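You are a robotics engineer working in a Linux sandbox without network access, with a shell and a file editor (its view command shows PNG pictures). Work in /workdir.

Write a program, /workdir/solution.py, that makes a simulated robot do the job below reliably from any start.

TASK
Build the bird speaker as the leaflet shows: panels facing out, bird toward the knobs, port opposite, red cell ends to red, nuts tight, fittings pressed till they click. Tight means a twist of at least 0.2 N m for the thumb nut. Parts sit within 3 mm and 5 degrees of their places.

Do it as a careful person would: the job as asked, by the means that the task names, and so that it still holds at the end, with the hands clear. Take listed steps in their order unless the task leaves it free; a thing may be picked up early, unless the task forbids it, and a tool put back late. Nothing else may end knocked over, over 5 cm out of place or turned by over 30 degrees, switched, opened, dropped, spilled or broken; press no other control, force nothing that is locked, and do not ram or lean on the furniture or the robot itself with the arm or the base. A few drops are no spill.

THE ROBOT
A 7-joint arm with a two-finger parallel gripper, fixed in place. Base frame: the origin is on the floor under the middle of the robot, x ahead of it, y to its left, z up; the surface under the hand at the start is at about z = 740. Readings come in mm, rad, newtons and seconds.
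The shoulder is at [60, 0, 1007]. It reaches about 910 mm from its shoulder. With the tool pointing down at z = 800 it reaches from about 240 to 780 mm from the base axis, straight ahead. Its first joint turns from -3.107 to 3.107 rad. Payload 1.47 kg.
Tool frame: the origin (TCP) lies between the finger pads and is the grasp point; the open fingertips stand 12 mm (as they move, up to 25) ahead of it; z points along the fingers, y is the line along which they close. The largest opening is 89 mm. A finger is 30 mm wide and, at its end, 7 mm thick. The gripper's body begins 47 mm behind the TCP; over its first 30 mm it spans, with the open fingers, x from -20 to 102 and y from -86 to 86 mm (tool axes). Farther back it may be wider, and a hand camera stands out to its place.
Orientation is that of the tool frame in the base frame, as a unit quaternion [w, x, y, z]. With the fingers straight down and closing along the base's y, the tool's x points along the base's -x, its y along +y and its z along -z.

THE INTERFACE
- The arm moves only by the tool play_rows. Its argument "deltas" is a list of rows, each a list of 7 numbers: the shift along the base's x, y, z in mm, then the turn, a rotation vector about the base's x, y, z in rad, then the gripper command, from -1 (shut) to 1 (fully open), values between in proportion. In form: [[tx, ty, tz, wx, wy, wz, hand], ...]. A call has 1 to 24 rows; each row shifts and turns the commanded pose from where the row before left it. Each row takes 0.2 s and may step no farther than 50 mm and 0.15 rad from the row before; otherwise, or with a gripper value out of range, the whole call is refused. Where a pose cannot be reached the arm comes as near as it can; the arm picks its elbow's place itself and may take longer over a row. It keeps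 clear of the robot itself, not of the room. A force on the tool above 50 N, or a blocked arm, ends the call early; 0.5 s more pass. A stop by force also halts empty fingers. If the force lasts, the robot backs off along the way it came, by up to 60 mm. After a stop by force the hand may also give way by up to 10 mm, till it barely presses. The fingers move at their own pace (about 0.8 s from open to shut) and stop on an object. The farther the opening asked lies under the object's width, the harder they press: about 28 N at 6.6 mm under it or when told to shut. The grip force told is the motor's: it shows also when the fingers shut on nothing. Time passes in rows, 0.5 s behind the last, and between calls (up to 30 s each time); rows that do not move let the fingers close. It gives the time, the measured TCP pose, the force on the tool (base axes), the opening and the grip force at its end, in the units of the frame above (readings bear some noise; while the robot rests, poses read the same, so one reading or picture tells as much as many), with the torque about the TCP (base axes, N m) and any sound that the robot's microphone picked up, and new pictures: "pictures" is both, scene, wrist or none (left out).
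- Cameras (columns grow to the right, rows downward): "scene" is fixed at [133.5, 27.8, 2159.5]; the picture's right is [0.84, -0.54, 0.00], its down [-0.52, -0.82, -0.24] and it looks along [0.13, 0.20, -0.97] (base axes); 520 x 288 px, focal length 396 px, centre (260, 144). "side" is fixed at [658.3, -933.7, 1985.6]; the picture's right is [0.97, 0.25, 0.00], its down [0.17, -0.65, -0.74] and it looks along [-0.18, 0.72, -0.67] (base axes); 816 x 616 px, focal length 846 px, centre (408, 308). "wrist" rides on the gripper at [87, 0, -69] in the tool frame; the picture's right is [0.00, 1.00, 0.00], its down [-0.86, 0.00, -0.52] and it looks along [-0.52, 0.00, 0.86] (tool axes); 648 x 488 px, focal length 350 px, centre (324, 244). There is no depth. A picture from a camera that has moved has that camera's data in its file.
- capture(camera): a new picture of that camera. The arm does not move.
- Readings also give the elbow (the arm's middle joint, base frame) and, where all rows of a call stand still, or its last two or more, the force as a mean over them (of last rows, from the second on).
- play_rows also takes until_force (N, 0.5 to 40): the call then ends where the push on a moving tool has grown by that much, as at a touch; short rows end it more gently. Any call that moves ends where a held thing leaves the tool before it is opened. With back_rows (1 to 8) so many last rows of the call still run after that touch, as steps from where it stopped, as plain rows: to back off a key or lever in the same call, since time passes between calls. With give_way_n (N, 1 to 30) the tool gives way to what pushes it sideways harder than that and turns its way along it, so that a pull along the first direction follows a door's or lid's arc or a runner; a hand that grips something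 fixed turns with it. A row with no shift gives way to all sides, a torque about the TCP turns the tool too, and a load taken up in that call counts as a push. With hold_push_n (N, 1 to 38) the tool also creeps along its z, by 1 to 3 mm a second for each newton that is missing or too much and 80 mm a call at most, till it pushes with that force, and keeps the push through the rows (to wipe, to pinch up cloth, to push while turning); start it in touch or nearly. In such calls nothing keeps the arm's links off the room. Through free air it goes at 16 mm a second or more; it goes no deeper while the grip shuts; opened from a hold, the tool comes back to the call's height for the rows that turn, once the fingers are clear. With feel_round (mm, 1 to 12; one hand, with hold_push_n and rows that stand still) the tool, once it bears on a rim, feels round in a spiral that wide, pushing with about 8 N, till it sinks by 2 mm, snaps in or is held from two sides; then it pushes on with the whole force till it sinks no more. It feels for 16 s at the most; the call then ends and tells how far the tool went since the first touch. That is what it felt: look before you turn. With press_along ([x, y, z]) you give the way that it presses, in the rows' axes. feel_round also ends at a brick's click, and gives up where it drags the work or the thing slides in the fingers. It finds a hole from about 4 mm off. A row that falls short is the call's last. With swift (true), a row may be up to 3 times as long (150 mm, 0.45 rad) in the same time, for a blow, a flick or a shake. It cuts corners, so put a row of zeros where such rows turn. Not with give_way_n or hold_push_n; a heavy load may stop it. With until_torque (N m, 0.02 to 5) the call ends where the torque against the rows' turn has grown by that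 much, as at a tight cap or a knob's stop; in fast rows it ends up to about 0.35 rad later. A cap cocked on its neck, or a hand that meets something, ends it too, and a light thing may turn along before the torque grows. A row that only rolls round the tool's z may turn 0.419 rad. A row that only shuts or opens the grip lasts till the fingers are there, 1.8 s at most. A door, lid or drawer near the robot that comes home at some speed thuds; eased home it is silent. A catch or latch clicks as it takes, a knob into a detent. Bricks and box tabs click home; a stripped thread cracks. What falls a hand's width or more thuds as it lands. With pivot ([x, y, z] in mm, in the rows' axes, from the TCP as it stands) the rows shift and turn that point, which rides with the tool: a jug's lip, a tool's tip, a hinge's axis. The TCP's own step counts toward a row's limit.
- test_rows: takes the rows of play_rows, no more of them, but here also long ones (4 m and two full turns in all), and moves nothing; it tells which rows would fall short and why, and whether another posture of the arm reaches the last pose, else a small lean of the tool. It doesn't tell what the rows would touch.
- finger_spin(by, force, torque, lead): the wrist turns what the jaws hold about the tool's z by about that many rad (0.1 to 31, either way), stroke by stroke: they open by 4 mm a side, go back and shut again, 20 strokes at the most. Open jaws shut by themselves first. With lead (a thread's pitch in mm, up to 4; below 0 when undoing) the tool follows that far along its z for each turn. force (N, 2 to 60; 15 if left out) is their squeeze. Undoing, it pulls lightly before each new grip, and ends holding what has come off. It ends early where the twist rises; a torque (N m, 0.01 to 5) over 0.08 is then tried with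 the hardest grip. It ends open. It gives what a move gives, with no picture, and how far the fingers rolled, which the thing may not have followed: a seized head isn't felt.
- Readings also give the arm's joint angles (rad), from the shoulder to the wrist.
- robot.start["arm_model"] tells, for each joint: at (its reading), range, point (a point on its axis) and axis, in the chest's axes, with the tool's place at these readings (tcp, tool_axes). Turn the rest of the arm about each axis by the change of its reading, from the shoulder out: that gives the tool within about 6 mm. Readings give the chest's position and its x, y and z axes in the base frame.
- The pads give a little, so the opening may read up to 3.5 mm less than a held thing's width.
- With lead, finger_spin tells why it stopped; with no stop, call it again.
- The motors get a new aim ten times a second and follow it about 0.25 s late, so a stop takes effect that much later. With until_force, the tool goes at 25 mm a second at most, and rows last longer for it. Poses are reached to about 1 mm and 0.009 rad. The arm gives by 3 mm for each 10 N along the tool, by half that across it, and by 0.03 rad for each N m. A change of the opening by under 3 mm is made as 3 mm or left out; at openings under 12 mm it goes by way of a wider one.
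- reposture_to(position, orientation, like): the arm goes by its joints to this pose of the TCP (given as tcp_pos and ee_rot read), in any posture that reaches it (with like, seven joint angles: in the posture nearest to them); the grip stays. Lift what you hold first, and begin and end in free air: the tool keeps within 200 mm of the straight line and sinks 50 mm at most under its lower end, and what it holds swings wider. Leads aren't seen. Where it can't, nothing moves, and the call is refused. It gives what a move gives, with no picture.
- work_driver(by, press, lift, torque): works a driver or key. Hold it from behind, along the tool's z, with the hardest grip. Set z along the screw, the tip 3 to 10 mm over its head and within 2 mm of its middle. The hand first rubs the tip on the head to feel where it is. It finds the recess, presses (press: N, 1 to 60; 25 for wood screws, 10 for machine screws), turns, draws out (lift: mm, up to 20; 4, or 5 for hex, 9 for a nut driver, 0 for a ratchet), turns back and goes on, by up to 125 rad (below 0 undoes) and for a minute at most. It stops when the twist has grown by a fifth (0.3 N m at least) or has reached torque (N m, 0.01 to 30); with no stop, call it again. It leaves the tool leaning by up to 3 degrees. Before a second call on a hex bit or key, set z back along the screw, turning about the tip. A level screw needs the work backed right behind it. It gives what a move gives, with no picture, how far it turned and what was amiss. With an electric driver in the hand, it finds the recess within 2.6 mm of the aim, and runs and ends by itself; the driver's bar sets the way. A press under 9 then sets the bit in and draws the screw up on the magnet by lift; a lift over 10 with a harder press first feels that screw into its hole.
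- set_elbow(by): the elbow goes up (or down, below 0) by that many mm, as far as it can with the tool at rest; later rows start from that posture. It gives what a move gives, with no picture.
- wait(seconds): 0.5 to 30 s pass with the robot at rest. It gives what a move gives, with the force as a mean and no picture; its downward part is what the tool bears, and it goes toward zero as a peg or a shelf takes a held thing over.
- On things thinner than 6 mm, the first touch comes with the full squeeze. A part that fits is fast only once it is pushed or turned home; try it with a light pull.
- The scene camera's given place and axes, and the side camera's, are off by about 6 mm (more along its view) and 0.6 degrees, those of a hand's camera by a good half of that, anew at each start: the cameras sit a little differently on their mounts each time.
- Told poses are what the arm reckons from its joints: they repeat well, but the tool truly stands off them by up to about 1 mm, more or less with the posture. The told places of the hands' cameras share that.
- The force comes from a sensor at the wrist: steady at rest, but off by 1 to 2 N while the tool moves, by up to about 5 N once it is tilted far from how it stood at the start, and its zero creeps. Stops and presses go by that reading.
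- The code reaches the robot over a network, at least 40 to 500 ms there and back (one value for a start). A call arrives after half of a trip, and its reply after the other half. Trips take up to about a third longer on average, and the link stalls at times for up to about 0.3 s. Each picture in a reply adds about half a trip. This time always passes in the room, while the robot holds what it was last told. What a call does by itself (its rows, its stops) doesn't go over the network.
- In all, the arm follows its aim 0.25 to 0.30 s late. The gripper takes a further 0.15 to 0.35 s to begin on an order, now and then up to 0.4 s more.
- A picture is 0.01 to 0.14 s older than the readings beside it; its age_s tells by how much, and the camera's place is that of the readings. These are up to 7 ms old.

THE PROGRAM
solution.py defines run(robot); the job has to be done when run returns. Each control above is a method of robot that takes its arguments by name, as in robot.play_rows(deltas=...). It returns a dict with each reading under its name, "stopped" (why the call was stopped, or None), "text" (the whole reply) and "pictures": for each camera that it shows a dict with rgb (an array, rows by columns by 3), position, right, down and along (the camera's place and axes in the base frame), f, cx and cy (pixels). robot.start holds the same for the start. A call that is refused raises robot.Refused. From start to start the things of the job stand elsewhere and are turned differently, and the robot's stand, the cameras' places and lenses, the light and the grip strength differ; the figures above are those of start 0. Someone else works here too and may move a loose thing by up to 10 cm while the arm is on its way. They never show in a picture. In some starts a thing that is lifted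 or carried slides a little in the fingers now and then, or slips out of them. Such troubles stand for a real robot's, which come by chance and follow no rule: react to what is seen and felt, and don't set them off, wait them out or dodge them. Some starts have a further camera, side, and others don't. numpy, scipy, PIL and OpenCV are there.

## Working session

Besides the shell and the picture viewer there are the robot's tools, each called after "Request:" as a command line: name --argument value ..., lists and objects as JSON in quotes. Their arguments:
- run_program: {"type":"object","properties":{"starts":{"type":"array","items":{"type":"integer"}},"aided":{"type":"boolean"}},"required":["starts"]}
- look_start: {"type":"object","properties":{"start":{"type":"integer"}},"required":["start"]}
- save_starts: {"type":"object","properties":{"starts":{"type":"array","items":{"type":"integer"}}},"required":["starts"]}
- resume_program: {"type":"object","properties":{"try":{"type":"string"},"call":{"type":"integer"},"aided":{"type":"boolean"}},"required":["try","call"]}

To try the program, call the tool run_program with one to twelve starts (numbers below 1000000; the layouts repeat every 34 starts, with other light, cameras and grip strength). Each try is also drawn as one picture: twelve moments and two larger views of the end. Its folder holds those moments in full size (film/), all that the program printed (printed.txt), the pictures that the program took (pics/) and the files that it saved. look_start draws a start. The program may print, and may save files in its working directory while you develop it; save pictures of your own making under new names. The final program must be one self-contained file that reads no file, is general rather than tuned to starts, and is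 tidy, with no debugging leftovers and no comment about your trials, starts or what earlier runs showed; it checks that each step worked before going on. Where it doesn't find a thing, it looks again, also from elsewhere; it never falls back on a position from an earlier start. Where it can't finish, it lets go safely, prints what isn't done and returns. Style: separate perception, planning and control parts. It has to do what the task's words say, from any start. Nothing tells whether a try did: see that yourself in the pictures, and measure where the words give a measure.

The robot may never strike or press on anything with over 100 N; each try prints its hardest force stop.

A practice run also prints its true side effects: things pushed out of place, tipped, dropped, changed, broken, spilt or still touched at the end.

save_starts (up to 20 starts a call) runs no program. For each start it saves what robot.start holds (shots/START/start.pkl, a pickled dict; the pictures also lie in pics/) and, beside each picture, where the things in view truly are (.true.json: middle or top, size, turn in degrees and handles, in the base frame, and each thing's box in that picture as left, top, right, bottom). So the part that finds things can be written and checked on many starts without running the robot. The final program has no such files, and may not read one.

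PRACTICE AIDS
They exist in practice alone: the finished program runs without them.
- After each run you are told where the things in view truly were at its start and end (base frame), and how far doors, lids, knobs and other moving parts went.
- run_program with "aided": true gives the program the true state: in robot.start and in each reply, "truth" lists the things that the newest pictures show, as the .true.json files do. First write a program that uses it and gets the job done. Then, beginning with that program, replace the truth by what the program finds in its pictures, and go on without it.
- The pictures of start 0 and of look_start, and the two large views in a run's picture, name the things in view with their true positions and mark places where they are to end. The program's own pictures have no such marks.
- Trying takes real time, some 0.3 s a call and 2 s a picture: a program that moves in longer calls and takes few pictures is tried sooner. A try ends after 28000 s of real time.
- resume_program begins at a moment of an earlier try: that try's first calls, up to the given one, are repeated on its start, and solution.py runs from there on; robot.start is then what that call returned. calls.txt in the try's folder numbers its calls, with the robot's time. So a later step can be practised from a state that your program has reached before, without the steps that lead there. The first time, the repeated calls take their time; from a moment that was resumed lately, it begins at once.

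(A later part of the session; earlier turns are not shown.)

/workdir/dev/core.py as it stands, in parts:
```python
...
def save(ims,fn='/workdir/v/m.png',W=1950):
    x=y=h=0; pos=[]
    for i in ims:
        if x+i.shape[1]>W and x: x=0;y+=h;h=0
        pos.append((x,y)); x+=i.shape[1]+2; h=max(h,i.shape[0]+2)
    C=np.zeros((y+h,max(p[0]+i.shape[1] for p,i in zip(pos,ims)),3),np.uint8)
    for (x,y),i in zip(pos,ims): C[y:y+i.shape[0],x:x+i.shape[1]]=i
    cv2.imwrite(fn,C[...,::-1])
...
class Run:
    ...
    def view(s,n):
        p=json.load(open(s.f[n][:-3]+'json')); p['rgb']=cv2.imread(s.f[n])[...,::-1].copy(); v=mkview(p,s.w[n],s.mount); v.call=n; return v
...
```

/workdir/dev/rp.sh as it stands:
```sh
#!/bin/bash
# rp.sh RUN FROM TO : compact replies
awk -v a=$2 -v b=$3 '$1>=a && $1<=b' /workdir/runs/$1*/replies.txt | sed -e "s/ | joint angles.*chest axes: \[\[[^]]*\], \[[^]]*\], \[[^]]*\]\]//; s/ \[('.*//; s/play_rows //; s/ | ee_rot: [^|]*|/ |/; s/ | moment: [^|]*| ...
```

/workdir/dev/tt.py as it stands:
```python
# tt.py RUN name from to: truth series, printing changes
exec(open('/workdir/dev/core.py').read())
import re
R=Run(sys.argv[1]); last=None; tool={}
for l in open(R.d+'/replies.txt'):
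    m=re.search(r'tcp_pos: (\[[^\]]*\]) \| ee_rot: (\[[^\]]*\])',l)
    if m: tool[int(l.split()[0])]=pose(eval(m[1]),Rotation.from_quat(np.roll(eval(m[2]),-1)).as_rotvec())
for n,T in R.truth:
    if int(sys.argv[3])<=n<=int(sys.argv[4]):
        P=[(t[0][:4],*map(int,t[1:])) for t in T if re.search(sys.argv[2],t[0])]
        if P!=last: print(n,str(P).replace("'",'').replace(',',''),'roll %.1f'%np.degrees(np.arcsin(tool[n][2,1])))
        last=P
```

Request:
run_program --starts '[0,5,8,9,10,11,12,13,14,15,16,17]' --aided true

```text
start 0: the program ran to its end; ended at 2032 s after 625 calls; force stops 0; side effects: none; picture: runs/021_start0/film.png
truly, at the start (base frame, mm): speaker plinth middle [351.0, 387.0, 809.0], turned 163.0 degrees; corner post middle [12.0, 581.0, 796.0], turned -45.0 degrees; corner post middle [91.0, 584.0, 796.0], turned -154.0 degrees; corner post middle [152.0, 522.0, 796.0], turned 104.0 degrees; corner post middle [140.0, 454.0, 796.0], turned -45.0 degrees; bird panel middle [104.0, 631.0, 793.0], turned -45.0 degrees; port panel middle [193.0, 550.0, 793.0], turned -45.0 degrees; rosette panel middle [167.0, 695.0, 793.0], turned -45.0 degrees; rosette panel middle [252.0, 610.0, 793.0], turned -45.0 degrees; top board middle [599.0, 236.0, 761.0], turned -52.0 degrees; small loudspeaker middle [700.0, 169.0, 764.0], turned -52.0 degrees; brass grille middle [643.0, 122.0, 752.0], turned -52.0 degrees; amplifier card middle [484.0, 200.0, 771.0], turned -52.0 degrees; battery cell middle [548.0, 144.0, 755.0], turned -52.0 degrees; wooden knob middle [594.0, 75.0, 754.0], turned -52.0 degrees; battery cell middle [521.0, 123.0, 755.0], turned -52.0 degrees
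truly, at the end (base frame, mm): speaker plinth middle [351.0, 387.0, 809.0], turned 163.0 degrees; corner post middle [413.0, 402.0, 809.0], turned 163.0 degrees; corner post middle [381.0, 295.0, 809.0], turned 73.0 degrees; corner post middle [274.0, 327.0, 809.0], turned -17.0 degrees; corner post middle [306.0, 434.0, 809.0], turned -107.0 degrees; bird panel middle [360.0, 421.0, 811.0], turned 163.0 degrees; port panel middle [327.0, 309.0, 811.0], turned -17.0 degrees; rosette panel middle [287.0, 381.0, 811.0], turned -107.0 degrees; top board middle [344.0, 365.0, 864.0], turned 73.0 degrees; small loudspeaker middle [344.0, 365.0, 859.0], turned -9.0 degrees; brass grille middle [344.0, 365.0, 876.0], turned 52.0 degrees; amplifier card middle [354.0, 400.0, 790.0], turned 163.0 degrees; battery cell middle [335.0, 335.0, 776.0], turned 163.0 degrees; wooden knob middle [334.0, 471.0, 775.0], turned 48.0 degrees; battery cell middle [344.0, 365.0, 776.0], turned 163.0 degrees; wooden knob middle [411.0, 448.0, 775.0], turned 78.0 degrees
Setback: the panel does not go in.
built 20

start 5: the program ran to its end; ended at 2030 s after 627 calls; force stops 0; side effects: none; picture: runs/021_start5/film.png
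truly, at the start (base frame, mm): speaker plinth middle [349.0, 526.0, 809.0], turned -59.0 degrees; corner post middle [-14.0, 716.0, 796.0], turned -51.0 degrees; corner post middle [80.0, 676.0, 796.0], turned 131.0 degrees; corner post middle [45.0, 719.0, 796.0], turned -167.0 degrees; corner post middle [100.0, 577.0, 796.0], turned -51.0 degrees; bird panel middle [82.0, 756.0, 793.0], turned -51.0 degrees; port panel middle [162.0, 666.0, 793.0], turned -51.0 degrees; rosette panel middle [151.0, 813.0, 793.0], turned -51.0 degrees; rosette panel middle [227.0, 720.0, 793.0], turned -51.0 degrees; top board middle [527.0, 361.0, 761.0], turned -50.0 degrees; small loudspeaker middle [629.0, 296.0, 764.0], turned -50.0 degrees; brass grille middle [573.0, 247.0, 752.0], turned -50.0 degrees; amplifier card middle [413.0, 322.0, 771.0], turned -50.0 degrees; battery cell middle [477.0, 268.0, 755.0], turned -51.0 degrees; wooden knob middle [524.0, 199.0, 754.0], turned -50.0 degrees; battery cell middle [451.0, 246.0, 755.0], turned -51.0 degrees
truly, at the end (base frame, mm): speaker plinth middle [336.0, 502.0, 809.0], turned -58.0 degrees; corner post middle [375.0, 592.0, 809.0], turned -149.0 degrees; corner post middle [338.0, 437.0, 809.0], turned 32.0 degrees; corner post middle [434.0, 496.0, 809.0], turned 121.0 degrees; corner post middle [280.0, 532.0, 809.0], turned -58.0 degrees; bird panel middle [306.0, 484.0, 811.0], turned -58.0 degrees; port panel middle [406.0, 545.0, 811.0], turned 122.0 degrees; rosette panel middle [326.0, 565.0, 811.0], turned -148.0 degrees; rosette panel middle [388.0, 465.0, 811.0], turned 32.0 degrees; top board middle [357.0, 515.0, 864.0], turned 32.0 degrees; small loudspeaker middle [629.0, 296.0, 764.0], turned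 -50.0 degrees; brass grille middle [573.0, 247.0, 752.0], turned -50.0 degrees; amplifier card middle [325.0, 495.0, 790.0], turned -59.0 degrees; battery cell middle [382.0, 530.0, 776.0], turned -58.0 degrees; wooden knob middle [524.0, 199.0, 754.0], turned -50.0 degrees; battery cell middle [356.0, 514.0, 776.0], turned -58.0 degrees
Setback: the cell does not go in.
Setback: the arm was stopped: stopped in row 11: the arm was blocked (arm near the robot's body); the commanded pose is now the measured one.
Setback: the arm does not get to its place.
Setback: the thumb nut lies oddly in the hand.
Setback: the thumb nut lies oddly in the hand.
Setback: the thumb nut lies oddly in the hand.
Setback: the thumb nut lies oddly in the hand.
built 15

start 8: the program ran to its end; ended at 2269 s after 767 calls; force stops 0; side effects: none; picture: runs/021_start8/film.png
truly, at the start (base frame, mm): speaker plinth middle [395.0, 421.0, 809.0], turned -158.0 degrees; corner post middle [63.0, 617.0, 796.0], turned -43.0 degrees; corner post middle [117.0, 651.0, 796.0], turned -32.0 degrees; corner post middle [165.0, 598.0, 796.0], turned 50.0 degrees; corner post middle [194.0, 494.0, 796.0], turned -43.0 degrees; bird panel middle [153.0, 669.0, 793.0], turned -43.0 degrees; port panel middle [244.0, 591.0, 793.0], turned -43.0 degrees; rosette panel middle [215.0, 734.0, 793.0], turned -43.0 degrees; rosette panel middle [302.0, 652.0, 793.0], turned -43.0 degrees; top board middle [628.0, 265.0, 761.0], turned -51.0 degrees; small loudspeaker middle [730.0, 200.0, 764.0], turned -51.0 degrees; brass grille middle [674.0, 152.0, 752.0], turned -51.0 degrees; amplifier card middle [514.0, 227.0, 771.0], turned -51.0 degrees; battery cell middle [578.0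, 173.0, 755.0], turned -51.0 degrees; wooden knob middle [625.0, 104.0, 754.0], turned -51.0 degrees; battery cell middle [552.0, 151.0, 755.0], turned -51.0 degrees
truly, at the end (base frame, mm): speaker plinth middle [395.0, 421.0, 809.0], turned -158.0 degrees; corner post middle [331.0, 430.0, 809.0], turned -68.0 degrees; corner post middle [477.0, 368.0, 809.0], turned 112.0 degrees; corner post middle [373.0, 326.0, 809.0], turned 22.0 degrees; corner post middle [436.0, 472.0, 809.0], turned -158.0 degrees; bird panel middle [382.0, 454.0, 811.0], turned -158.0 degrees; port panel middle [426.0, 345.0, 811.0], turned 22.0 degrees; rosette panel middle [459.0, 421.0, 811.0], turned 112.0 degrees; rosette panel middle [350.0, 377.0, 811.0], turned -68.0 degrees; top board middle [405.0, 399.0, 864.0], turned 22.0 degrees; small loudspeaker middle [405.0, 399.0, 859.0], turned -13.0 degrees; brass grille middle [405.0, 399.0, 876.0], turned 78.0 degrees; amplifier card middle [390.0, 434.0, 790.0], turned -158.0 degrees; battery cell middle [415.0, 371.0, 776.0], turned -158.0 degrees; wooden knob middle [404.0, 507.0, 775.0], turned 115.0 degrees; battery cell middle [404.0, 400.0, 776.0], turned -158.0 degrees
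Setback: the arm was stopped: stopped in row 5: the held thing left the tool; the commanded pose is now the measured one.
Setback: the arm was stopped: stopped in row 5: the held thing left the tool; the commanded pose is now the measured one.
Setback: the thumb nut is not where it was seen.
Setback: something is in the way of the thumb nut.
Setback: something is in the way of the thumb nut.
Setback: the knob lies oddly in the hand.
Setback: the knob lies oddly in the hand.
built 20

start 9: the program ran to its end; ended at 1976 s after 664 calls; force stops 0; side effects: none; picture: runs/021_start9/film.png
truly, at the start (base frame, mm): speaker plinth middle [294.0, 437.0, 809.0], turned -144.0 degrees; corner post middle [-76.0, 624.0, 796.0], turned -45.0 degrees; corner post middle [-33.0, 582.0, 796.0], turned 45.0 degrees; corner post middle [1.0, 631.0, 796.0], turned 38.0 degrees; corner post middle [52.0, 497.0, 796.0], turned -45.0 degrees; bird panel middle [16.0, 674.0, 793.0], turned -45.0 degrees; port panel middle [105.0, 593.0, 793.0], turned -45.0 degrees; rosette panel middle [80.0, 737.0, 793.0], turned -45.0 degrees; rosette panel middle [164.0, 652.0, 793.0], turned -45.0 degrees; top board middle [475.0, 257.0, 761.0], turned -42.0 degrees; small loudspeaker middle [585.0, 208.0, 764.0], turned -42.0 degrees; brass grille middle [538.0, 152.0, 752.0], turned -42.0 degrees; amplifier card middle [368.0, 202.0, 771.0], turned -42.0 degrees; battery cell middle [440.0, 158.0, 755.0], turned -42.0 degrees; wooden knob middle [497.0, 97.0, 754.0], turned -42.0 degrees; battery cell middle [417.0, 132.0, 755.0], turned -42.0 degrees
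truly, at the end (base frame, mm): speaker plinth middle [294.0, 437.0, 809.0], turned -144.0 degrees; corner post middle [320.0, 497.0, 809.0], turned -144.0 degrees; corner post middle [297.0, 340.0, 809.0], turned 36.0 degrees; corner post middle [387.0, 407.0, 809.0], turned 126.0 degrees; corner post middle [230.0, 431.0, 809.0], turned -54.0 degrees; bird panel middle [273.0, 466.0, 811.0], turned -144.0 degrees; port panel middle [343.0, 372.0, 811.0], turned 36.0 degrees; rosette panel middle [356.0, 453.0, 811.0], turned 126.0 degrees; rosette panel middle [262.0, 384.0, 811.0], turned -54.0 degrees; top board middle [308.0, 419.0, 864.0], turned 36.0 degrees; small loudspeaker middle [308.0, 419.0, 859.0], turned 9.0 degrees; brass grille middle [308.0, 419.0, 876.0], turned 56.0 degrees; amplifier card middle [286.0, 448.0, 790.0], turned -143.0 degrees; battery cell middle [326.0, 394.0, 777.0], turned -144.0 degrees; wooden knob middle [281.0, 522.0, 775.0], turned 150.0 degrees; battery cell middle [308.0, 419.0, 776.0], turned -144.0 degrees
built 20

start 10: the program ran to its end; ended at 961 s after 436 calls; force stops 0; side effects: none; picture: runs/021_start10/film.png
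truly, at the start (base frame, mm): speaker plinth middle [415.0, 443.0, 809.0], turned -116.0 degrees; corner post middle [84.0, 676.0, 796.0], turned -48.0 degrees; corner post middle [124.0, 631.0, 796.0], turned 42.0 degrees; corner post middle [210.0, 616.0, 796.0], turned -151.0 degrees; corner post middle [205.0, 542.0, 796.0], turned -48.0 degrees; bird panel middle [178.0, 720.0, 793.0], turned -48.0 degrees; port panel middle [262.0, 635.0, 793.0], turned -48.0 degrees; rosette panel middle [244.0, 781.0, 793.0], turned -48.0 degrees; rosette panel middle [325.0, 692.0, 793.0], turned -48.0 degrees; top board middle [660.0, 296.0, 761.0], turned -48.0 degrees; small loudspeaker middle [764.0, 236.0, 764.0], turned -48.0 degrees; brass grille middle [711.0, 184.0, 752.0], turned -48.0 degrees; amplifier card middle [547.0, 252.0, 771.0], turned -48.0 degrees; battery cell middle [614.0, 201.0, 755.0], turned -48.0 degrees; wooden knob middle [664.0, 134.0, 754.0], turned -48.0 degrees; battery cell middle [589.0, 178.0, 755.0], turned -48.0 degrees
truly, at the end (base frame, mm): speaker plinth middle [415.0, 443.0, 809.0], turned -116.0 degrees; corner post middle [511.0, 457.0, 809.0], turned 152.0 degrees; corner post middle [461.0, 357.0, 809.0], turned 63.0 degrees; corner post middle [411.0, 507.0, 809.0], turned -118.0 degrees; corner post middle [361.0, 407.0, 809.0], turned -26.0 degrees; bird panel middle [384.0, 458.0, 811.0], turned -117.0 degrees; port panel middle [488.0, 406.0, 811.0], turned 64.0 degrees; rosette panel middle [216.0, 597.0, 755.0], turned -46.0 degrees; rosette panel middle [410.0, 380.0, 811.0], turned -26.0 degrees; top board middle [660.0, 296.0, 761.0], turned -48.0 degrees; small loudspeaker middle [764.0, 235.0, 764.0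], turned -48.0 degrees; brass grille middle [711.0, 184.0, 752.0], turned -48.0 degrees; amplifier card middle [403.0, 449.0, 791.0], turned -116.0 degrees; battery cell middle [463.0, 419.0, 776.0], turned -117.0 degrees; wooden knob middle [664.0, 134.0, 754.0], turned -48.0 degrees; battery cell middle [435.0, 433.0, 776.0], turned -116.0 degrees
Setback: the panel does not go in.
Setback: the panel does not go in.
Setback: the panel is not where it was seen.
Setback: the rosette panel is not to be seen.
Setback: the rosette panel is not to be seen.
built 10

start 11: the program ran to its end; ended at 2350 s after 625 calls; force stops 0; side effects: none; picture: runs/021_start11/film.png
truly, at the start (base frame, mm): speaker plinth middle [338.0, 467.0, 809.0], turned -37.0 degrees; corner post middle [-13.0, 627.0, 796.0], turned -43.0 degrees; corner post middle [106.0, 591.0, 796.0], turned -107.0 degrees; corner post middle [75.0, 545.0, 796.0], turned 47.0 degrees; corner post middle [118.0, 504.0, 796.0], turned -43.0 degrees; bird panel middle [78.0, 679.0, 793.0], turned -43.0 degrees; port panel middle [169.0, 600.0, 793.0], turned -43.0 degrees; rosette panel middle [139.0, 744.0, 793.0], turned -43.0 degrees; rosette panel middle [227.0, 662.0, 793.0], turned -43.0 degrees; top board middle [528.0, 296.0, 761.0], turned -36.0 degrees; small loudspeaker middle [642.0, 258.0, 764.0], turned -36.0 degrees; brass grille middle [601.0, 197.0, 752.0], turned -36.0 degrees; amplifier card middle [427.0, 229.0, 771.0], turned -36.0 degrees; battery cell middle [503.0, 193.0, 755.0], turned -36.0 degrees; wooden knob middle [566.0, 138.0, 754.0], turned -36.0 degrees; battery cell middle [483.0, 166.0, 755.0], turned -36.0 degrees
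truly, at the end (base frame, mm): speaker plinth middle [339.0, 467.0, 809.0], turned -37.0 degrees; corner post middle [275.0, 475.0, 809.0], turned -37.0 degrees; corner post middle [432.0, 497.0, 809.0], turned 143.0 degrees; corner post middle [342.0, 564.0, 809.0], turned -127.0 degrees; corner post middle [364.0, 407.0, 809.0], turned 53.0 degrees; bird panel middle [318.0, 439.0, 811.0], turned -37.0 degrees; port panel middle [388.0, 532.0, 811.0], turned 143.0 degrees; rosette panel middle [306.0, 521.0, 811.0], turned -127.0 degrees; rosette panel middle [400.0, 450.0, 811.0], turned 53.0 degrees; top board middle [354.0, 486.0, 864.0], turned 53.0 degrees; small loudspeaker middle [354.0, 486.0, 859.0], turned -13.0 degrees; brass grille middle [354.0, 486.0, 876.0], turned 48.0 degrees; amplifier card middle [330.0, 456.0, 790.0], turned -38.0 degrees; battery cell middle [371.0, 510.0, 776.0], turned -37.0 degrees; wooden knob middle [260.0, 430.0, 775.0], turned 100.0 degrees; battery cell middle [352.0, 485.0, 776.0], turned -37.0 degrees
built 20

start 12: the program ran to its end; ended at 2114 s after 655 calls; force stops 0; side effects: none; picture: runs/021_start12/film.png
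truly, at the start (base frame, mm): speaker plinth middle [325.0, 337.0, 809.0], turned 134.0 degrees; corner post middle [7.0, 565.0, 796.0], turned -43.0 degrees; corner post middle [51.0, 524.0, 796.0], turned 47.0 degrees; corner post middle [146.0, 519.0, 796.0], turned 144.0 degrees; corner post middle [139.0, 443.0, 796.0], turned -43.0 degrees; bird panel middle [97.0, 618.0, 793.0], turned -43.0 degrees; port panel middle [189.0, 540.0, 793.0], turned -43.0 degrees; rosette panel middle [158.0, 684.0, 793.0], turned -43.0 degrees; rosette panel middle [246.0, 602.0, 793.0], turned -43.0 degrees; top board middle [572.0, 191.0, 761.0], turned -52.0 degrees; small loudspeaker middle [671.0, 122.0, 764.0], turned -52.0 degrees; brass grille middle [614.0, 75.0, 752.0], turned -52.0 degrees; amplifier card middle [456.0, 156.0, 771.0], turned -52.0 degrees; battery cell middle [519.0, 100.0, 755.0], turned -53.0 degrees; wooden knob middle [563.0, 29.0, 754.0], turned -52.0 degrees; battery cell middle [492.0, 79.0, 755.0], turned -53.0 degrees
truly, at the end (base frame, mm): speaker plinth middle [325.0, 337.0, 809.0], turned 134.0 degrees; corner post middle [309.0, 400.0, 809.0], turned -136.0 degrees; corner post middle [306.0, 242.0, 809.0], turned 44.0 degrees; corner post middle [387.0, 319.0, 809.0], turned 134.0 degrees; corner post middle [229.0, 322.0, 809.0], turned -47.0 degrees; bird panel middle [350.0, 362.0, 811.0], turned 134.0 degrees; port panel middle [266.0, 281.0, 811.0], turned -46.0 degrees; rosette panel middle [348.0, 279.0, 811.0], turned 44.0 degrees; rosette panel middle [268.0, 363.0, 811.0], turned -136.0 degrees; top board middle [308.0, 321.0, 864.0], turned 44.0 degrees; small loudspeaker middle [308.0, 321.0, 859.0], turned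 -8.0 degrees; brass grille middle [308.0, 321.0, 876.0], turned 52.0 degrees; amplifier card middle [335.0, 346.0, 791.0], turned 134.0 degrees; battery cell middle [286.0, 300.0, 776.0], turned 134.0 degrees; wooden knob middle [352.0, 419.0, 775.0], turned 17.0 degrees; battery cell middle [308.0, 321.0, 776.0], turned 134.0 degrees
built 20

start 13: the program ran to its end; ended at 1966 s after 626 calls; force stops 0; side effects: none; picture: runs/021_start13/film.png
truly, at the start (base frame, mm): speaker plinth middle [336.0, 463.0, 809.0], turned 132.0 degrees; corner post middle [-21.0, 643.0, 796.0], turned -48.0 degrees; corner post middle [19.0, 599.0, 796.0], turned 42.0 degrees; corner post middle [64.0, 622.0, 796.0], turned -44.0 degrees; corner post middle [99.0, 509.0, 796.0], turned -48.0 degrees; bird panel middle [74.0, 687.0, 793.0], turned -48.0 degrees; port panel middle [157.0, 601.0, 793.0], turned -48.0 degrees; rosette panel middle [141.0, 747.0, 793.0], turned -48.0 degrees; rosette panel middle [220.0, 657.0, 793.0], turned -48.0 degrees; top board middle [535.0, 302.0, 761.0], turned -46.0 degrees; small loudspeaker middle [641.0, 244.0, 764.0], turned -46.0 degrees; brass grille middle [588.0, 192.0, 752.0], turned -46.0 degrees; amplifier card middle [423.0, 255.0, 771.0], turned -46.0 degrees; battery cell middle [492.0, 206.0, 755.0], turned -47.0 degrees; wooden knob middle [543.0, 140.0, 754.0], turned -46.0 degrees; battery cell middle [467.0, 182.0, 755.0], turned -47.0 degrees
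truly, at the end (base frame, mm): speaker plinth middle [335.0, 463.0, 809.0], turned 132.0 degrees; corner post middle [397.0, 444.0, 809.0], turned 132.0 degrees; corner post middle [313.0, 368.0, 809.0], turned 42.0 degrees; corner post middle [238.0, 451.0, 809.0], turned -47.0 degrees; corner post middle [322.0, 527.0, 809.0], turned -138.0 degrees; bird panel middle [361.0, 487.0, 811.0], turned 132.0 degrees; port panel middle [275.0, 408.0, 811.0], turned -48.0 degrees; rosette panel middle [356.0, 404.0, 811.0], turned 42.0 degrees; rosette panel middle [278.0, 491.0, 811.0], turned -138.0 degrees; top board middle [317.0, 448.0, 864.0], turned 42.0 degrees; small loudspeaker middle [318.0, 448.0, 859.0], turned -19.0 degrees; brass grille middle [317.0, 448.0, 876.0], turned 56.0 degrees; amplifier card middle [345.0, 472.0, 790.0], turned 132.0 degrees; battery cell middle [295.0, 427.0, 776.0], turned 132.0 degrees; wooden knob middle [419.0, 485.0, 775.0], turned 55.0 degrees; battery cell middle [318.0, 448.0, 776.0], turned 132.0 degrees
built 20

start 14: the program ran to its end; ended at 1315 s after 471 calls; force stops 0; side effects: none; picture: runs/021_start14/film.png
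truly, at the start (base frame, mm): speaker plinth middle [301.0, 482.0, 809.0], turned 116.0 degrees; corner post middle [-27.0, 681.0, 796.0], turned -44.0 degrees; corner post middle [16.0, 639.0, 796.0], turned 46.0 degrees; corner post middle [60.0, 672.0, 796.0], turned -88.0 degrees; corner post middle [103.0, 556.0, 796.0], turned -44.0 degrees; bird panel middle [64.0, 732.0, 793.0], turned -44.0 degrees; port panel middle [154.0, 653.0, 793.0], turned -44.0 degrees; rosette panel middle [126.0, 797.0, 793.0], turned -44.0 degrees; rosette panel middle [213.0, 714.0, 793.0], turned -44.0 degrees; top board middle [503.0, 362.0, 761.0], turned -41.0 degrees; small loudspeaker middle [614.0, 314.0, 764.0], turned -41.0 degrees; brass grille middle [566.0, 257.0, 752.0], turned -41.0 degrees; amplifier card middle [396.0, 306.0, 771.0], turned -41.0 degrees; battery cell middle [469.0, 263.0, 755.0], turned -41.0 degrees; wooden knob middle [526.0, 202.0, 754.0], turned -41.0 degrees; battery cell middle [446.0, 237.0, 755.0], turned -41.0 degrees
truly, at the end (base frame, mm): speaker plinth middle [301.0, 482.0, 809.0], turned 116.0 degrees; corner post middle [205.0, 497.0, 809.0], turned -64.0 degrees; corner post middle [305.0, 546.0, 809.0], turned -153.0 degrees; corner post middle [254.0, 397.0, 809.0], turned 26.0 degrees; corner post middle [355.0, 445.0, 809.0], turned 114.0 degrees; bird panel middle [333.0, 497.0, 811.0], turned 116.0 degrees; port panel middle [228.0, 446.0, 811.0], turned -64.0 degrees; rosette panel middle [291.0, 626.0, 755.0], turned -149.0 degrees; rosette panel middle [254.0, 524.0, 811.0], turned -154.0 degrees; top board middle [503.0, 362.0, 761.0], turned -41.0 degrees; small loudspeaker middle [613.0, 314.0, 764.0],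 turned -41.0 degrees; brass grille middle [566.0, 257.0, 752.0], turned -41.0 degrees; amplifier card middle [313.0, 488.0, 791.0], turned 116.0 degrees; battery cell middle [253.0, 458.0, 776.0], turned 116.0 degrees; wooden knob middle [526.0, 202.0, 754.0], turned -41.0 degrees; battery cell middle [281.0, 472.0, 776.0], turned 116.0 degrees
Setback: the arm was stopped: stopped in row 5: the held thing left the tool; the commanded pose is now the measured one.
Setback: the rosette panel is not to be seen.
Setback: the rosette panel is not to be seen.
Setback: the rosette panel is not to be seen.
Setback: the rosette panel is not to be seen.
built 10

start 15: the program ran to its end; ended at 2152 s after 626 calls; force stops 0; side effects: none; picture: runs/021_start15/film.png
truly, at the start (base frame, mm): speaker plinth middle [302.0, 471.0, 809.0], turned -61.0 degrees; corner post middle [-5.0, 695.0, 796.0], turned -45.0 degrees; corner post middle [112.0, 794.0, 796.0], turned 122.0 degrees; corner post middle [90.0, 677.0, 796.0], turned -48.0 degrees; corner post middle [122.0, 568.0, 796.0], turned -45.0 degrees; bird panel middle [87.0, 745.0, 793.0], turned -45.0 degrees; port panel middle [175.0, 663.0, 793.0], turned -45.0 degrees; rosette panel middle [150.0, 808.0, 793.0], turned -45.0 degrees; rosette panel middle [235.0, 723.0, 793.0], turned -45.0 degrees; top board middle [551.0, 335.0, 761.0], turned -38.0 degrees; small loudspeaker middle [665.0, 292.0, 764.0], turned -38.0 degrees; brass grille middle [620.0, 233.0, 752.0], turned -38.0 degrees; amplifier card middle [448.0, 273.0, 771.0], turned -38.0 degrees; battery cell middle [522.0, 233.0, 755.0], turned -38.0 degrees; wooden knob middle [583.0, 176.0, 754.0], turned -38.0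 degrees; battery cell middle [501.0, 207.0, 755.0], turned -38.0 degrees
truly, at the end (base frame, mm): speaker plinth middle [302.0, 471.0, 809.0], turned -62.0 degrees; corner post middle [399.0, 459.0, 809.0], turned 118.0 degrees; corner post middle [345.0, 558.0, 809.0], turned -152.0 degrees; corner post middle [300.0, 406.0, 809.0], turned 28.0 degrees; corner post middle [246.0, 505.0, 809.0], turned -62.0 degrees; bird panel middle [270.0, 454.0, 811.0], turned -61.0 degrees; port panel middle [374.0, 510.0, 811.0], turned 119.0 degrees; rosette panel middle [295.0, 533.0, 811.0], turned -151.0 degrees; rosette panel middle [350.0, 430.0, 811.0], turned 28.0 degrees; top board middle [322.0, 481.0, 864.0], turned 29.0 degrees; small loudspeaker middle [642.0, 434.0, 772.0], turned -14.0 degrees; brass grille middle [620.0, 233.0, 752.0], turned -38.0 degrees; amplifier card middle [290.0, 464.0, 790.0], turned -62.0 degrees; battery cell middle [349.0, 496.0, 776.0], turned -62.0 degrees; wooden knob middle [583.0, 176.0, 754.0], turned -38.0 degrees; battery cell middle [321.0, 481.0, 776.0], turned -61.0 degrees
Setback: the arm was stopped: stopped in row 1: the held thing left the tool; the commanded pose is now the measured one.
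Setback: the arm was stopped: stopped in row 12: the held thing left the tool; the commanded pose is now the measured one.
Setback: the loudspeaker is not to be seen.
Setback: the loudspeaker is not to be seen.
Setback: the loudspeaker is not to be seen.
built 16

start 16: the program ran to its end; ended at 1072 s after 371 calls; force stops 0; side effects: spk post3 on the floor; picture: runs/021_start16/film.png
truly, at the start (base frame, mm): speaker plinth middle [428.0, 468.0, 809.0], turned -148.0 degrees; corner post middle [52.0, 633.0, 796.0], turned -48.0 degrees; corner post middle [104.0, 641.0, 796.0], turned -131.0 degrees; corner post middle [195.0, 562.0, 796.0], turned 165.0 degrees; corner post middle [173.0, 500.0, 796.0], turned -48.0 degrees; bird panel middle [146.0, 678.0, 793.0], turned -48.0 degrees; port panel middle [231.0, 593.0, 793.0], turned -48.0 degrees; rosette panel middle [212.0, 739.0, 793.0], turned -48.0 degrees; rosette panel middle [293.0, 650.0, 793.0], turned -48.0 degrees; top board middle [643.0, 259.0, 761.0], turned -51.0 degrees; small loudspeaker middle [744.0, 192.0, 764.0], turned -51.0 degrees; brass grille middle [688.0, 144.0, 752.0], turned -51.0 degrees; amplifier card middle [528.0, 222.0, 771.0], turned -51.0 degrees; battery cell middle [592.0, 167.0, 755.0], turned -51.0 degrees; wooden knob middle [638.0, 97.0, 754.0], turned -51.0 degrees; battery cell middle [566.0, 146.0, 755.0], turned -51.0 degrees
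truly, at the end (base frame, mm): speaker plinth middle [428.0, 468.0, 809.0], turned -148.0 degrees; corner post middle [363.0, 466.0, 809.0], turned -58.0 degrees; corner post middle [459.0, 525.0, 809.0], turned -148.0 degrees; corner post middle [422.0, 371.0, 809.0], turned 31.0 degrees; corner post middle [-109.0, 271.0, 13.0], turned 58.0 degrees; bird panel middle [145.0, 677.0, 793.0], turned -48.0 degrees; port panel middle [231.0, 593.0, 793.0], turned -48.0 degrees; rosette panel middle [212.0, 739.0, 793.0], turned -48.0 degrees; rosette panel middle [293.0, 650.0, 793.0], turned -48.0 degrees; top board middle [643.0, 259.0, 761.0], turned -51.0 degrees; small loudspeaker middle [744.0, 192.0, 764.0], turned -51.0 degrees; brass grille middle [687.0, 144.0, 752.0], turned -51.0 degrees; amplifier card middle [420.0, 480.0, 791.0], turned -148.0 degrees; battery cell middle [456.0, 422.0, 777.0], turned -148.0 degrees; wooden knob middle [638.0, 97.0, 754.0], turned -51.0 degrees; battery cell middle [439.0, 449.0, 777.0], turned -148.0 degrees
Setback: the arm was stopped: stopped in row 6: the held thing left the tool; the commanded pose is now the measured one.
Setback: the post is not to be seen.
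Setback: the post is not to be seen.
Setback: the post is not to be seen.
Setback: the post is not to be seen.
Setback: the post is not to be seen.
built 6

start 17: the program ran to its end; ended at 1735 s after 574 calls; force stops 0; side effects: spk nut0 is still touched; picture: runs/021_start17/film.png
truly, at the start (base frame, mm): speaker plinth middle [250.0, 453.0, 809.0], turned -62.0 degrees; corner post middle [-40.0, 653.0, 796.0], turned -42.0 degrees; corner post middle [7.0, 679.0, 796.0], turned 110.0 degrees; corner post middle [49.0, 572.0, 796.0], turned 48.0 degrees; corner post middle [93.0, 532.0, 796.0], turned -42.0 degrees; bird panel middle [50.0, 707.0, 793.0], turned -42.0 degrees; port panel middle [142.0, 630.0, 793.0], turned -42.0 degrees; rosette panel middle [110.0, 773.0, 793.0], turned -42.0 degrees; rosette panel middle [199.0, 693.0, 793.0], turned -42.0 degrees; top board middle [496.0, 337.0, 761.0], turned -44.0 degrees; small loudspeaker middle [604.0, 283.0, 764.0], turned -44.0 degrees; brass grille middle [554.0, 229.0, 752.0], turned -44.0 degrees; amplifier card middle [387.0, 286.0, 771.0], turned -44.0 degrees; battery cell middle [457.0, 239.0, 755.0], turned -44.0 degrees; wooden knob middle [511.0, 176.0, 754.0], turned -44.0 degrees; battery cell middle [433.0, 215.0, 755.0], turned -44.0 degrees
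truly, at the end (base frame, mm): speaker plinth middle [250.0, 452.0, 809.0], turned -62.0 degrees; corner post middle [347.0, 441.0, 809.0], turned 118.0 degrees; corner post middle [293.0, 540.0, 809.0], turned -152.0 degrees; corner post middle [194.0, 487.0, 809.0], turned -62.0 degrees; corner post middle [248.0, 388.0, 809.0], turned 28.0 degrees; bird panel middle [219.0, 435.0, 811.0], turned -62.0 degrees; port panel middle [322.0, 492.0, 811.0], turned 118.0 degrees; rosette panel middle [243.0, 516.0, 811.0], turned -152.0 degrees; rosette panel middle [298.0, 412.0, 811.0], turned 28.0 degrees; top board middle [271.0, 464.0, 864.0], turned 28.0 degrees; small loudspeaker middle [604.0, 283.0, 764.0], turned -44.0 degrees; brass grille middle [554.0, 229.0, 752.0], turned -44.0 degrees; amplifier card middle [238.0, 446.0, 790.0], turned -62.0 degrees; battery cell middle [297.0, 478.0, 776.0], turned -62.0 degrees; wooden knob middle [511.0, 176.0, 754.0], turned -44.0 degrees; battery cell middle [270.0, 463.0, 777.0], turned -62.0 degrees
Setback: the thumb nut has slid too far in the fingers.
Setback: the thumb nut has slid too far in the fingers.
Setback: the thumb nut has slid too far in the fingers.
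Setback: the thumb nut has slid too far in the fingers.
Setback: the thumb nut has slid too far in the fingers.
built 15
```

```bash
cd /workdir; cat dev/sl.py; for r in 8 14 15 16; do echo "--- $r"; grep -n "left the tool" runs/021_start$r/replies.txt | cut -d: -f1 | while read n; do grep -E "^[0-9]+ =====" runs/021_start$r/log.txt | awk -v n=$n '$1<n{l=$0} END{print l}'; dev/rp.sh 021_start$r $((n-2)) $n | cut -c1-200; done; done
```

```text
# slides of held things, from the truth
exec(open('/workdir/dev/core.py').read())
import re
for s in sys.argv[1:]:
    R=Run(s); T=dict(R.truth); print('--',s); ref=None; holds=0
    for l in open(R.d+'/replies.txt'):
        n=int(l.split()[0]); m=re.search(r't: ([\d.]+) \| tcp_pos: (\[[^\]]*\]) \| ee_rot: (\[[^\]]*\]) \| force: (\[[^\]]*\]).*width: ([\d.]+) \| grip_force: ([\d.]+)',l)
        if not m or n not in T: continue
        tool=pose(eval(m[2]),Rotation.from_quat(np.roll(eval(m[3]),-1)).as_rotvec()); F=np.array(eval(m[4]))
        if 'left the tool' in l: print(n,'LEFT',ref and ref[0],'after',ref and n-ref[2],'calls')
        if float(m[6])<15 or float(m[5])<1: ref=None; continue
        if ref is None:
            t=min(T[n],key=lambda t:norm(np.array(t[1:3])-tool[:2,3])+.2*abs(t[3]-tool[2,3]))
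            if tool[2,3]>885 or norm(np.array(t[1:3])-tool[:2,3])>48 or t[0].startswith('speaker') or abs(float(m[5])-25.4)<.7 and not t[0].startswith('corner'): continue
            ref=[t[0],carry(inverse(tool),t[1:4]),n,F]; holds+=1; continue
        C=[carry(inverse(tool),t[1:4]) for t in T[n] if t[0]==ref[0]]
        if not C: continue
        c=min(C,key=lambda c:norm(c-ref[1])); d=c-ref[1]
        if 2<norm(d)<30:
            if norm(F)<3 and norm(ref[3])<3 and 'hold_push' not in l: print(n,ref[0],'call +%d'%(n-ref[2]),'tool',d.round(1),'base',(tool[:3,:3]@d).round(1),re.search(r'\d+ rows \[[^\]]*\]',l)[0][:38])
            ref[1]=c
        ref[3]=F
    print('holds',holds)
--- 8
248 ===== 7 port panel t 528.30
260 {} 2 rows [ 0. 0. 0. 0. -0. 0.] hand -1.00 -> t: 563.0 | [246.8, 592.3, 855.0] | force: [-0.3, -0.2, 0.5] | mean force: [-0.26, -0.22, 0.26] | width: 8.0 | gf: 27.8
261 {'uf': 25.0} 3 rows [ 0. 0. 15. -0. 0. 0.] hand -1.00 -> t: 564.4 | [245.8, 592.5, 870.2] | force: [-0.4, -0.1, -0.3] | width: 8.0 | gf: 28.2
262 P 19 rows [ 179.49 -244.91 140.76 0. -0. 1.14] hand -1.00 -> t: 566.0 | [246.9, 592.2, 947.5] | force: [-0.2, 0.0, 0.6] | width: 0.0 | gf: 21.0 | stopped in row 5: the held thing left the tool; th
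438 ===== 13 thumb nut t 1101.30
443 {} 2 rows [ 0. 0. 0. 0. 0. -0.] hand -1.00 -> t: 1113.3 | [517.2, 137.2, 774.3] | force: [0.0, 0.0, 0.1] | mean force: [-0.06, 0.07, 0.12] | width: 25.6 | gf: 27.7
444 {'uf': 25.0} 3 rows [ 0. 0. 15. -0. -0. 0.] hand -1.00 -> t: 1114.7 | [517.7, 137.1, 789.0] | force: [-0.5, -0.3, -0.2] | width: 25.6 | gf: 27.8
445 P 18 rows [-183.91 292.93 141.23 -0. -0. 0.12] hand -1.00 -> t: 1116.3 | [517.3, 137.3, 862.1] | force: [-0.4, -0.1, -0.3] | width: 0.0 | gf: 21.7 | stopped in row 5: the held thing left the tool;
--- 14
319 ===== 10 rosette panel t 714.00
354 {} 2 rows [ 0. 0. 0. -0. -0. -0.] hand -1.00 -> t: 793.4 | [154.7, 652.1, 850.8] | force: [-0.3, -0.1, -0.2] | mean force: [-0.16, -0.08, -0.21] | width: 8.1 | gf: 28.5
355 {'uf': 25.0} 3 rows [ 0. 0. 15. -0. 0. -0.] hand -1.00 -> t: 795.0 | [155.1, 651.6, 866.3] | force: [0.1, -0.2, -0.6] | width: 8.1 | gf: 27.6
356 P 21 rows [ 148.05 -233. 140.42 0.01 -0. 1.21] hand -1.00 -> t: 796.9 | [155.4, 651.5, 951.6] | force: [0.0, 0.1, -0.6] | width: 0.0 | gf: 21.8 | stopped in row 5: the held thing left the tool; th
--- 15
510 ===== 16 loudspeaker t 1784.00
516 {} 2 rows [ 0. 0. 0. -0. 0. -0.] hand -1.00 -> t: 1798.6 | [664.3, 292.6, 797.9] | force: [-0.3, 0.0, 0.5] | mean force: [-0.33, 0.01, 0.72] | width: 52.8 | gf: 27.7
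517 {'uf': 25.0} 3 rows [ 0. 0. 15. -0. -0. 0.] hand -1.00 -> t: 1799.8 | [664.4, 292.6, 813.3] | force: [-0.4, 0.0, 0.3] | width: 52.8 | gf: 0.1
518 P 19 rows [-342.34 188.91 141.8 0. -0. 0.5 ] hand -1.00 -> t: 1800.5 | [664.7, 292.7, 816.9] | force: [-0.3, 0.1, 0.3] | width: 5.6 | gf: 2.2 | stopped in row 1: the held thing left the tool; the 
510 ===== 16 loudspeaker t 1784.00
527 {} 2 rows [ 0. 0. 0. 0. 0. -0.] hand -1.00 -> t: 1824.3 | [665.1, 292.8, 797.3] | force: [-0.7, -0.4, 1.0] | mean force: [-0.51, -0.11, 0.78] | width: 52.8 | gf: 27.1
528 {'uf': 25.0} 3 rows [ 0. 0. 15. -0. -0. -0.] hand -1.00 -> t: 1825.5 | [665.4, 292.7, 812.4] | force: [-0.3, 0.0, -0.9] | width: 52.8 | gf: 27.6
529 P 19 rows [-342.86 188.44 141.06 -0. 0. 0.5 ] hand -1.00 -> t: 1828.7 | [540.0, 361.4, 952.6] | force: [-0.5, -0.1, 0.4] | width: 0.0 | gf: 15.0 | heard: thud | stopped in row 12: the held thing l
--- 16
141 ===== 4 post t 323.90
146 {} 2 rows [ 0. 0. 0. -0. -0. -0.] hand -1.00 -> t: 336.1 | [173.3, 499.5, 848.1] | force: [-0.3, -0.5, 0.4] | mean force: [-0.31, -0.56, 0.35] | width: 25.9 | gf: 27.6
147 {'uf': 25.0} 3 rows [ 0. 0. 15. -0. -0. 0.] hand -1.00 -> t: 337.6 | [173.4, 499.3, 863.3] | force: [-0.3, -0.6, -0.1] | width: 25.9 | gf: 28.5
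148 P 14 rows [189.15 -33.86 140.85 -0. -0. -0.17] hand -1.00 -> t: 339.5 | [173.5, 500.0, 953.7] | force: [-0.1, -0.6, 0.5] | width: 0.0 | gf: 21.8 | stopped in row 6: the held thing left the tool; t
```

```bash
cd /workdir; python3 dev/sl.py 020_start4 019_start4 019_start6 $(for r in 0 5 8 9 10 11 12 13 14 15 16 17; do echo 021_start$r; done) | cut -c1-120 | sed 's/ tool \[[^]]*\]//'
```

```text
-- 020_start4
144 corner po call +7 base [ 0.9 -0.5 -2.6] 24 rows [  0.   0. -96.  -0.  -0.  -0.
172 corner po call +3 base [-1.7  0.7 -1.3] 20 rows [ 218.97 -153.93   -0.04   -0.
245 LEFT bird pane after 2 calls
363 rosette p call +8 base [0.1 2.  0. ] 2 rows [-0.28 -0.05  0.18 -0.   -0.   
holds 11
-- 019_start4
71 amplifier call +3 base [ 0.3 -1.  -2.5] 5 rows [   0.26    0.23 -126.07   -0. 
102 corner po call +2 base [ 0.2 -0.4 -2.9] 17 rows [177.11 -29.25 141.09   0.    
103 corner po call +3 base [-0.1 -0.1 -2.2] 2 rows [  0.27   0.39 -15.78  -0.01   
198 port pane call +2 base [-0.4 -0.5 -6.6] 24 rows [ 188.24 -169.71  140.82    0.
256 rosette p call +1 base [  1.1  -0.2 -11.2] 3 rows [ 0.  0. 15.  0. -0. -0.]
282 rosette p call +27 base [ 0.2 -3.1 -0.1] 10 rows [-72.64  78.42  25.12  -0.31  
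303 rosette p call +48 base [-0.2 -0.1 -2.7] 8 rows [-59.65  85.42  29.48  -0.16  -
306 rosette p call +51 base [ 1.2  0.5 -4.6] 8 rows [ 3.81 15.76  0.1   0.    0.   
361 rosette p call +106 base [-0.3  2.2  1. ] 12 rows [  62.65 -100.77   -0.05    0.
387 rosette p call +132 base [-1.2  1.5 -1. ] 11 rows [ 343.23 -155.39   -0.06   -0.
holds 10
-- 019_start6
75 LEFT amplifier after 1 calls
87 amplifier call +2 base [-0.9  0.2 -3.7] 24 rows [-75.96 121.68 141.18   0.01  
114 amplifier call +29 base [-2.7 -0.4  0.3] 24 rows [-26.42  22.59  63.41  -0.01  
142 amplifier call +57 base [-0.8  1.2 -2.5] 12 rows [133.55  80.15  40.77  -0.26  
196 amplifier call +33 base [-0.8  0.9 -4.9] 24 rows [-29.78  37.57 -59.77   0.    
242 corner po call +2 base [-0.4  0.6 -6.2] 19 rows [ 344.95 -185.32  141.53   -0.
317 corner po call +2 base [-1.  -1.1 -1.8] 24 rows [ 159.77 -256.05  141.47   -0.
688 corner po call +1 base [-0.2  0.3  2.1] 2 rows [ 0.04 -0.57 -2.48  0.   -0.   
691 corner po call +4 base [-0.4  0.3 11.9] 11 rows [  0.    0.  -16.5  -0.    0. 
holds 18
-- 021_start0
26 battery c call +3 base [-1.9 -0.5  0.7] 8 rows [-57.8   52.44  -0.08  -0.    -
48 battery c call +2 base [-1.3  1.8  1.1] 24 rows [-91.   123.06 141.24  -0.01  
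51 battery c call +5 base [-1.7  1.3 -0.8] 5 rows [  0.33  -0.12 -12.32  -0.    -
75 amplifier call +2 base [-1.5 -1.9  0.7] 24 rows [-97.23 140.13 141.15   0.01  
179 corner po call +3 base [-0.6 -2.4  0.5] 3 rows [ 13.58 -21.79  -0.01  -0.     
260 bird pane call +4 base [-1.2 -1.9 -0.6] 2 rows [ -1.02   1.96 -29.04  -0.     
280 rosette p call +2 base [ 0.8 -1.8  0.8] 19 rows [  36.11 -230.54  141.26    0.
290 rosette p call +12 base [-1.8  1.1 -0.1] 8 rows [30.11 36.68 19.28 -0.   -0.01 
293 rosette p call +15 base [-1.5 -1.4  0.3] 8 rows [ 7.67 14.33 -0.12  0.    0.   
317 rosette p call +2 base [-2.5  1.   1.8] 24 rows [ 201.98 -302.04  140.99   -0.
341 top board call +2 base [-0.3  2.6  0.2] 24 rows [-161.61  128.55  135.81    0.
523 brass gri call +3 base [-0.4  1.8  1.3] 2 rows [  0.54  -0.36 -11.62   0.    -
holds 15
-- 021_start5
327 port pane call +3 base [ 1.9 -0.6  1.1] 13 rows [104.05 -48.47  -0.03   0.    
holds 12
-- 021_start8
26 battery c call +3 base [-2.  -0.2  0.2] 1 rows [0. 0. 0. 0. 0. 0.]
51 battery c call +4 base [-2.  -0.7 -0.2] 4 rows [   0.2     0.24 -105.59    0.0
80 amplifier call +2 base [-2.1 -0.1  0.5] 24 rows [-125.4   200.08  140.6     0.
85 amplifier call +7 base [ 0.6 -0.3 -2.4] 2 rows [-0.06 -0.15 -0.35  0.    0.   
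124 corner po call +5 base [-2.1 -0.7  0.1] 4 rows [  0.32   0.41 -11.49  -0.     
150 corner po call +1 base [-0.5 -0.5 -2.9] 3 rows [ 0.  0. 15. -0. -0. -0.]
200 corner po call +2 base [-0.3 -0.5 -1.9] 24 rows [ 179.83 -141.45  141.51   -0.
210 corner po call +12 base [-2.1 -0.5  0. ] 2 rows [-0.16  0.1  -0.24  0.    0.   
262 LEFT port pane after 2 calls
306 bird pane call +3 base [-1.2 -1.6 -0.2] 2 rows [ 13.77 -12.55   0.02  -0.01   
358 rosette p call +2 base [-2.4  0.5 -0.3] 24 rows [ 168.73 -210.76  141.87   -0.
445 LEFT None after None calls
592 brass gri call +2 base [-0.3  1.6 -3.4] 24 rows [-226.05  209.52  142.01   -0.
666 wooden kn call +4 base [-1.3  1.5 -0.5] 4 rows [   0.01    0.54 -110.61    0. 
holds 17
-- 021_start9
565 wooden kn call +7 base [ 0.1 -2.2 -0.4] 2 rows [ 0.34 -0.28 -0.18 -0.    0.   
holds 15
-- 021_start10
holds 10
-- 021_start11
holds 15
-- 021_start12
holds 15
-- 021_start13
33 battery c call +8 base [ 0.8 -2.   0.2] 12 rows [  0.   0. -18.  -0.  -0.   0.
79 amplifier call +4 base [-0.  -2.3 -0.1] 4 rows [   0.23   -0.08 -114.9     0. 
126 corner po call +4 base [ 1.9 -1.2  0.5] 2 rows [ 0.23 -0.01 -8.22  0.    0.01 
250 bird pane call +2 base [ 2.1 -0.4 -0.2] 24 rows [ 172.79 -116.88  141.63    0.
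281 rosette p call +4 base [2.1 0.2 0.6] 4 rows [ -0.18   0.19 -11.62   0.    -
315 rosette p call +9 base [-0.3 -2.1 -0. ] 2 rows [ 0.04 -0.21  0.14  0.    0.   
holds 15
-- 021_start14
26 battery c call +2 base [ 3.5 -1.1  0. ] 24 rows [-149.38  134.76  140.85   -0.
52 battery c call +2 base [ 3.  -0.7  0.9] 24 rows [-117.03  166.07  141.02   -0.
55 battery c call +5 base [ 2.  -0.1 -0.7] 5 rows [  0.22  -0.09 -12.44   0.    -
82 amplifier call +2 base [ 3.2 -0.6 -3.8] 24 rows [-62.65 122.66 140.38  -0.04  
121 corner po call +2 base [0.1 2.3 0.1] 24 rows [133.83 -59.22 140.92   0.01  
122 corner po call +3 base [0.6 2.5 0.1] 16 rows [117.1  -51.82  -0.08   0.    
174 corner po call +2 base [-1.6  2.3  0.6] 24 rows [153.67 -49.78 141.74   0.    
181 corner po call +9 base [ 0.9  1.9 -0. ] 2 rows [ 0.09 -0.39 -0.05 -0.    0.   
202 corner po call +3 base [ 0.2 -1.4 -1.4] 2 rows [ 1.28  0.47 -8.54  0.    0.   
224 corner po call +2 base [ 2.3  1.7 -0.9] 24 rows [ 181.54 -260.05  141.2     0.
275 bird pane call +2 base [ 4.2  1.4 -0.2] 24 rows [ 176.08 -149.67  141.83   -0.
279 bird pane call +6 base [ 1.3 -1.5 -0.1] 2 rows [ 0.   0.  -0.5  0.   0.  -0. ]
303 rosette p call +2 base [-0.9  3.2 -0.3] 24 rows [  35.82 -178.18  141.54   -0.
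356 LEFT rosette p after 2 calls
holds 11
-- 021_start15
518 LEFT None after None calls
529 LEFT small lou after 2 calls
holds 14
-- 021_start16
48 battery c call +2 base [-0.4  0.2  3.8] 24 rows [-129.68  304.08  141.37    0.
49 battery c call +3 base [-0.3  0.   2.4] 4 rows [   0.5     0.15 -109.04    0.0
148 LEFT corner po after 2 calls
230 corner po call +4 base [ 0.2 -0.4 -2. ] 2 rows [-0.07 -0.42 -5.56  0.    0.   
holds 7
-- 021_start17
holds 12
```

```bash
cd /workdir; python3 dev/tt.py 021_start16 corner 146 152 | cut -c1-220; python3 dev/tt.py 021_start14 rosette 354 362 | cut -c1-200; python3 - <<'EOF'
exec(open('/workdir/dev/core.py').read())
ims=[]
for r,n in (('021_start14',358),('021_start10',400),('021_start15',531),('021_start16',150)):
    R=Run(r); ks=[k for k in R.f if k>=n][:2]
    for k in ks[:1]: im=R.view(k).rgb.copy(); cv2.putText(im,r[-2:]+':%d'%k,(3,14),0,.5,(255,255,0)); ims.append(im)
save(ims,W=1400)
EOF
```

```text
146 [(corn 52 633 796 -48 0) (corn 459 525 809 -148 0) (corn 195 562 796 165 0) (corn 173 500 796 -49 0)] roll -0.2
147 [(corn 52 633 796 -48 0) (corn 459 525 809 -148 0) (corn 195 562 796 165 0) (corn 174 500 811 -49 0)] roll -0.1
148 [(corn 52 633 796 -48 0) (corn 459 525 809 -148 0) (corn 195 562 796 165 0) (corn 62 332 484 -161 63)] roll 0.0
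149 [(corn 52 633 796 -48 0) (corn 459 525 809 -148 0) (corn 195 562 796 165 0) (corn -109 271 13 58 90)] roll 0.1
354 [(rose 154 652 794 -43 0) (rose 254 524 811 -154 0)] roll 1.0
355 [(rose 154 651 809 -43 0) (rose 254 524 811 -154 0)] roll 0.9
356 [(rose 291 626 757 -150 97) (rose 254 524 811 -154 0)] roll 1.0
357 [(rose 291 626 755 -149 98) (rose 254 524 811 -154 0)] roll 0.9
```

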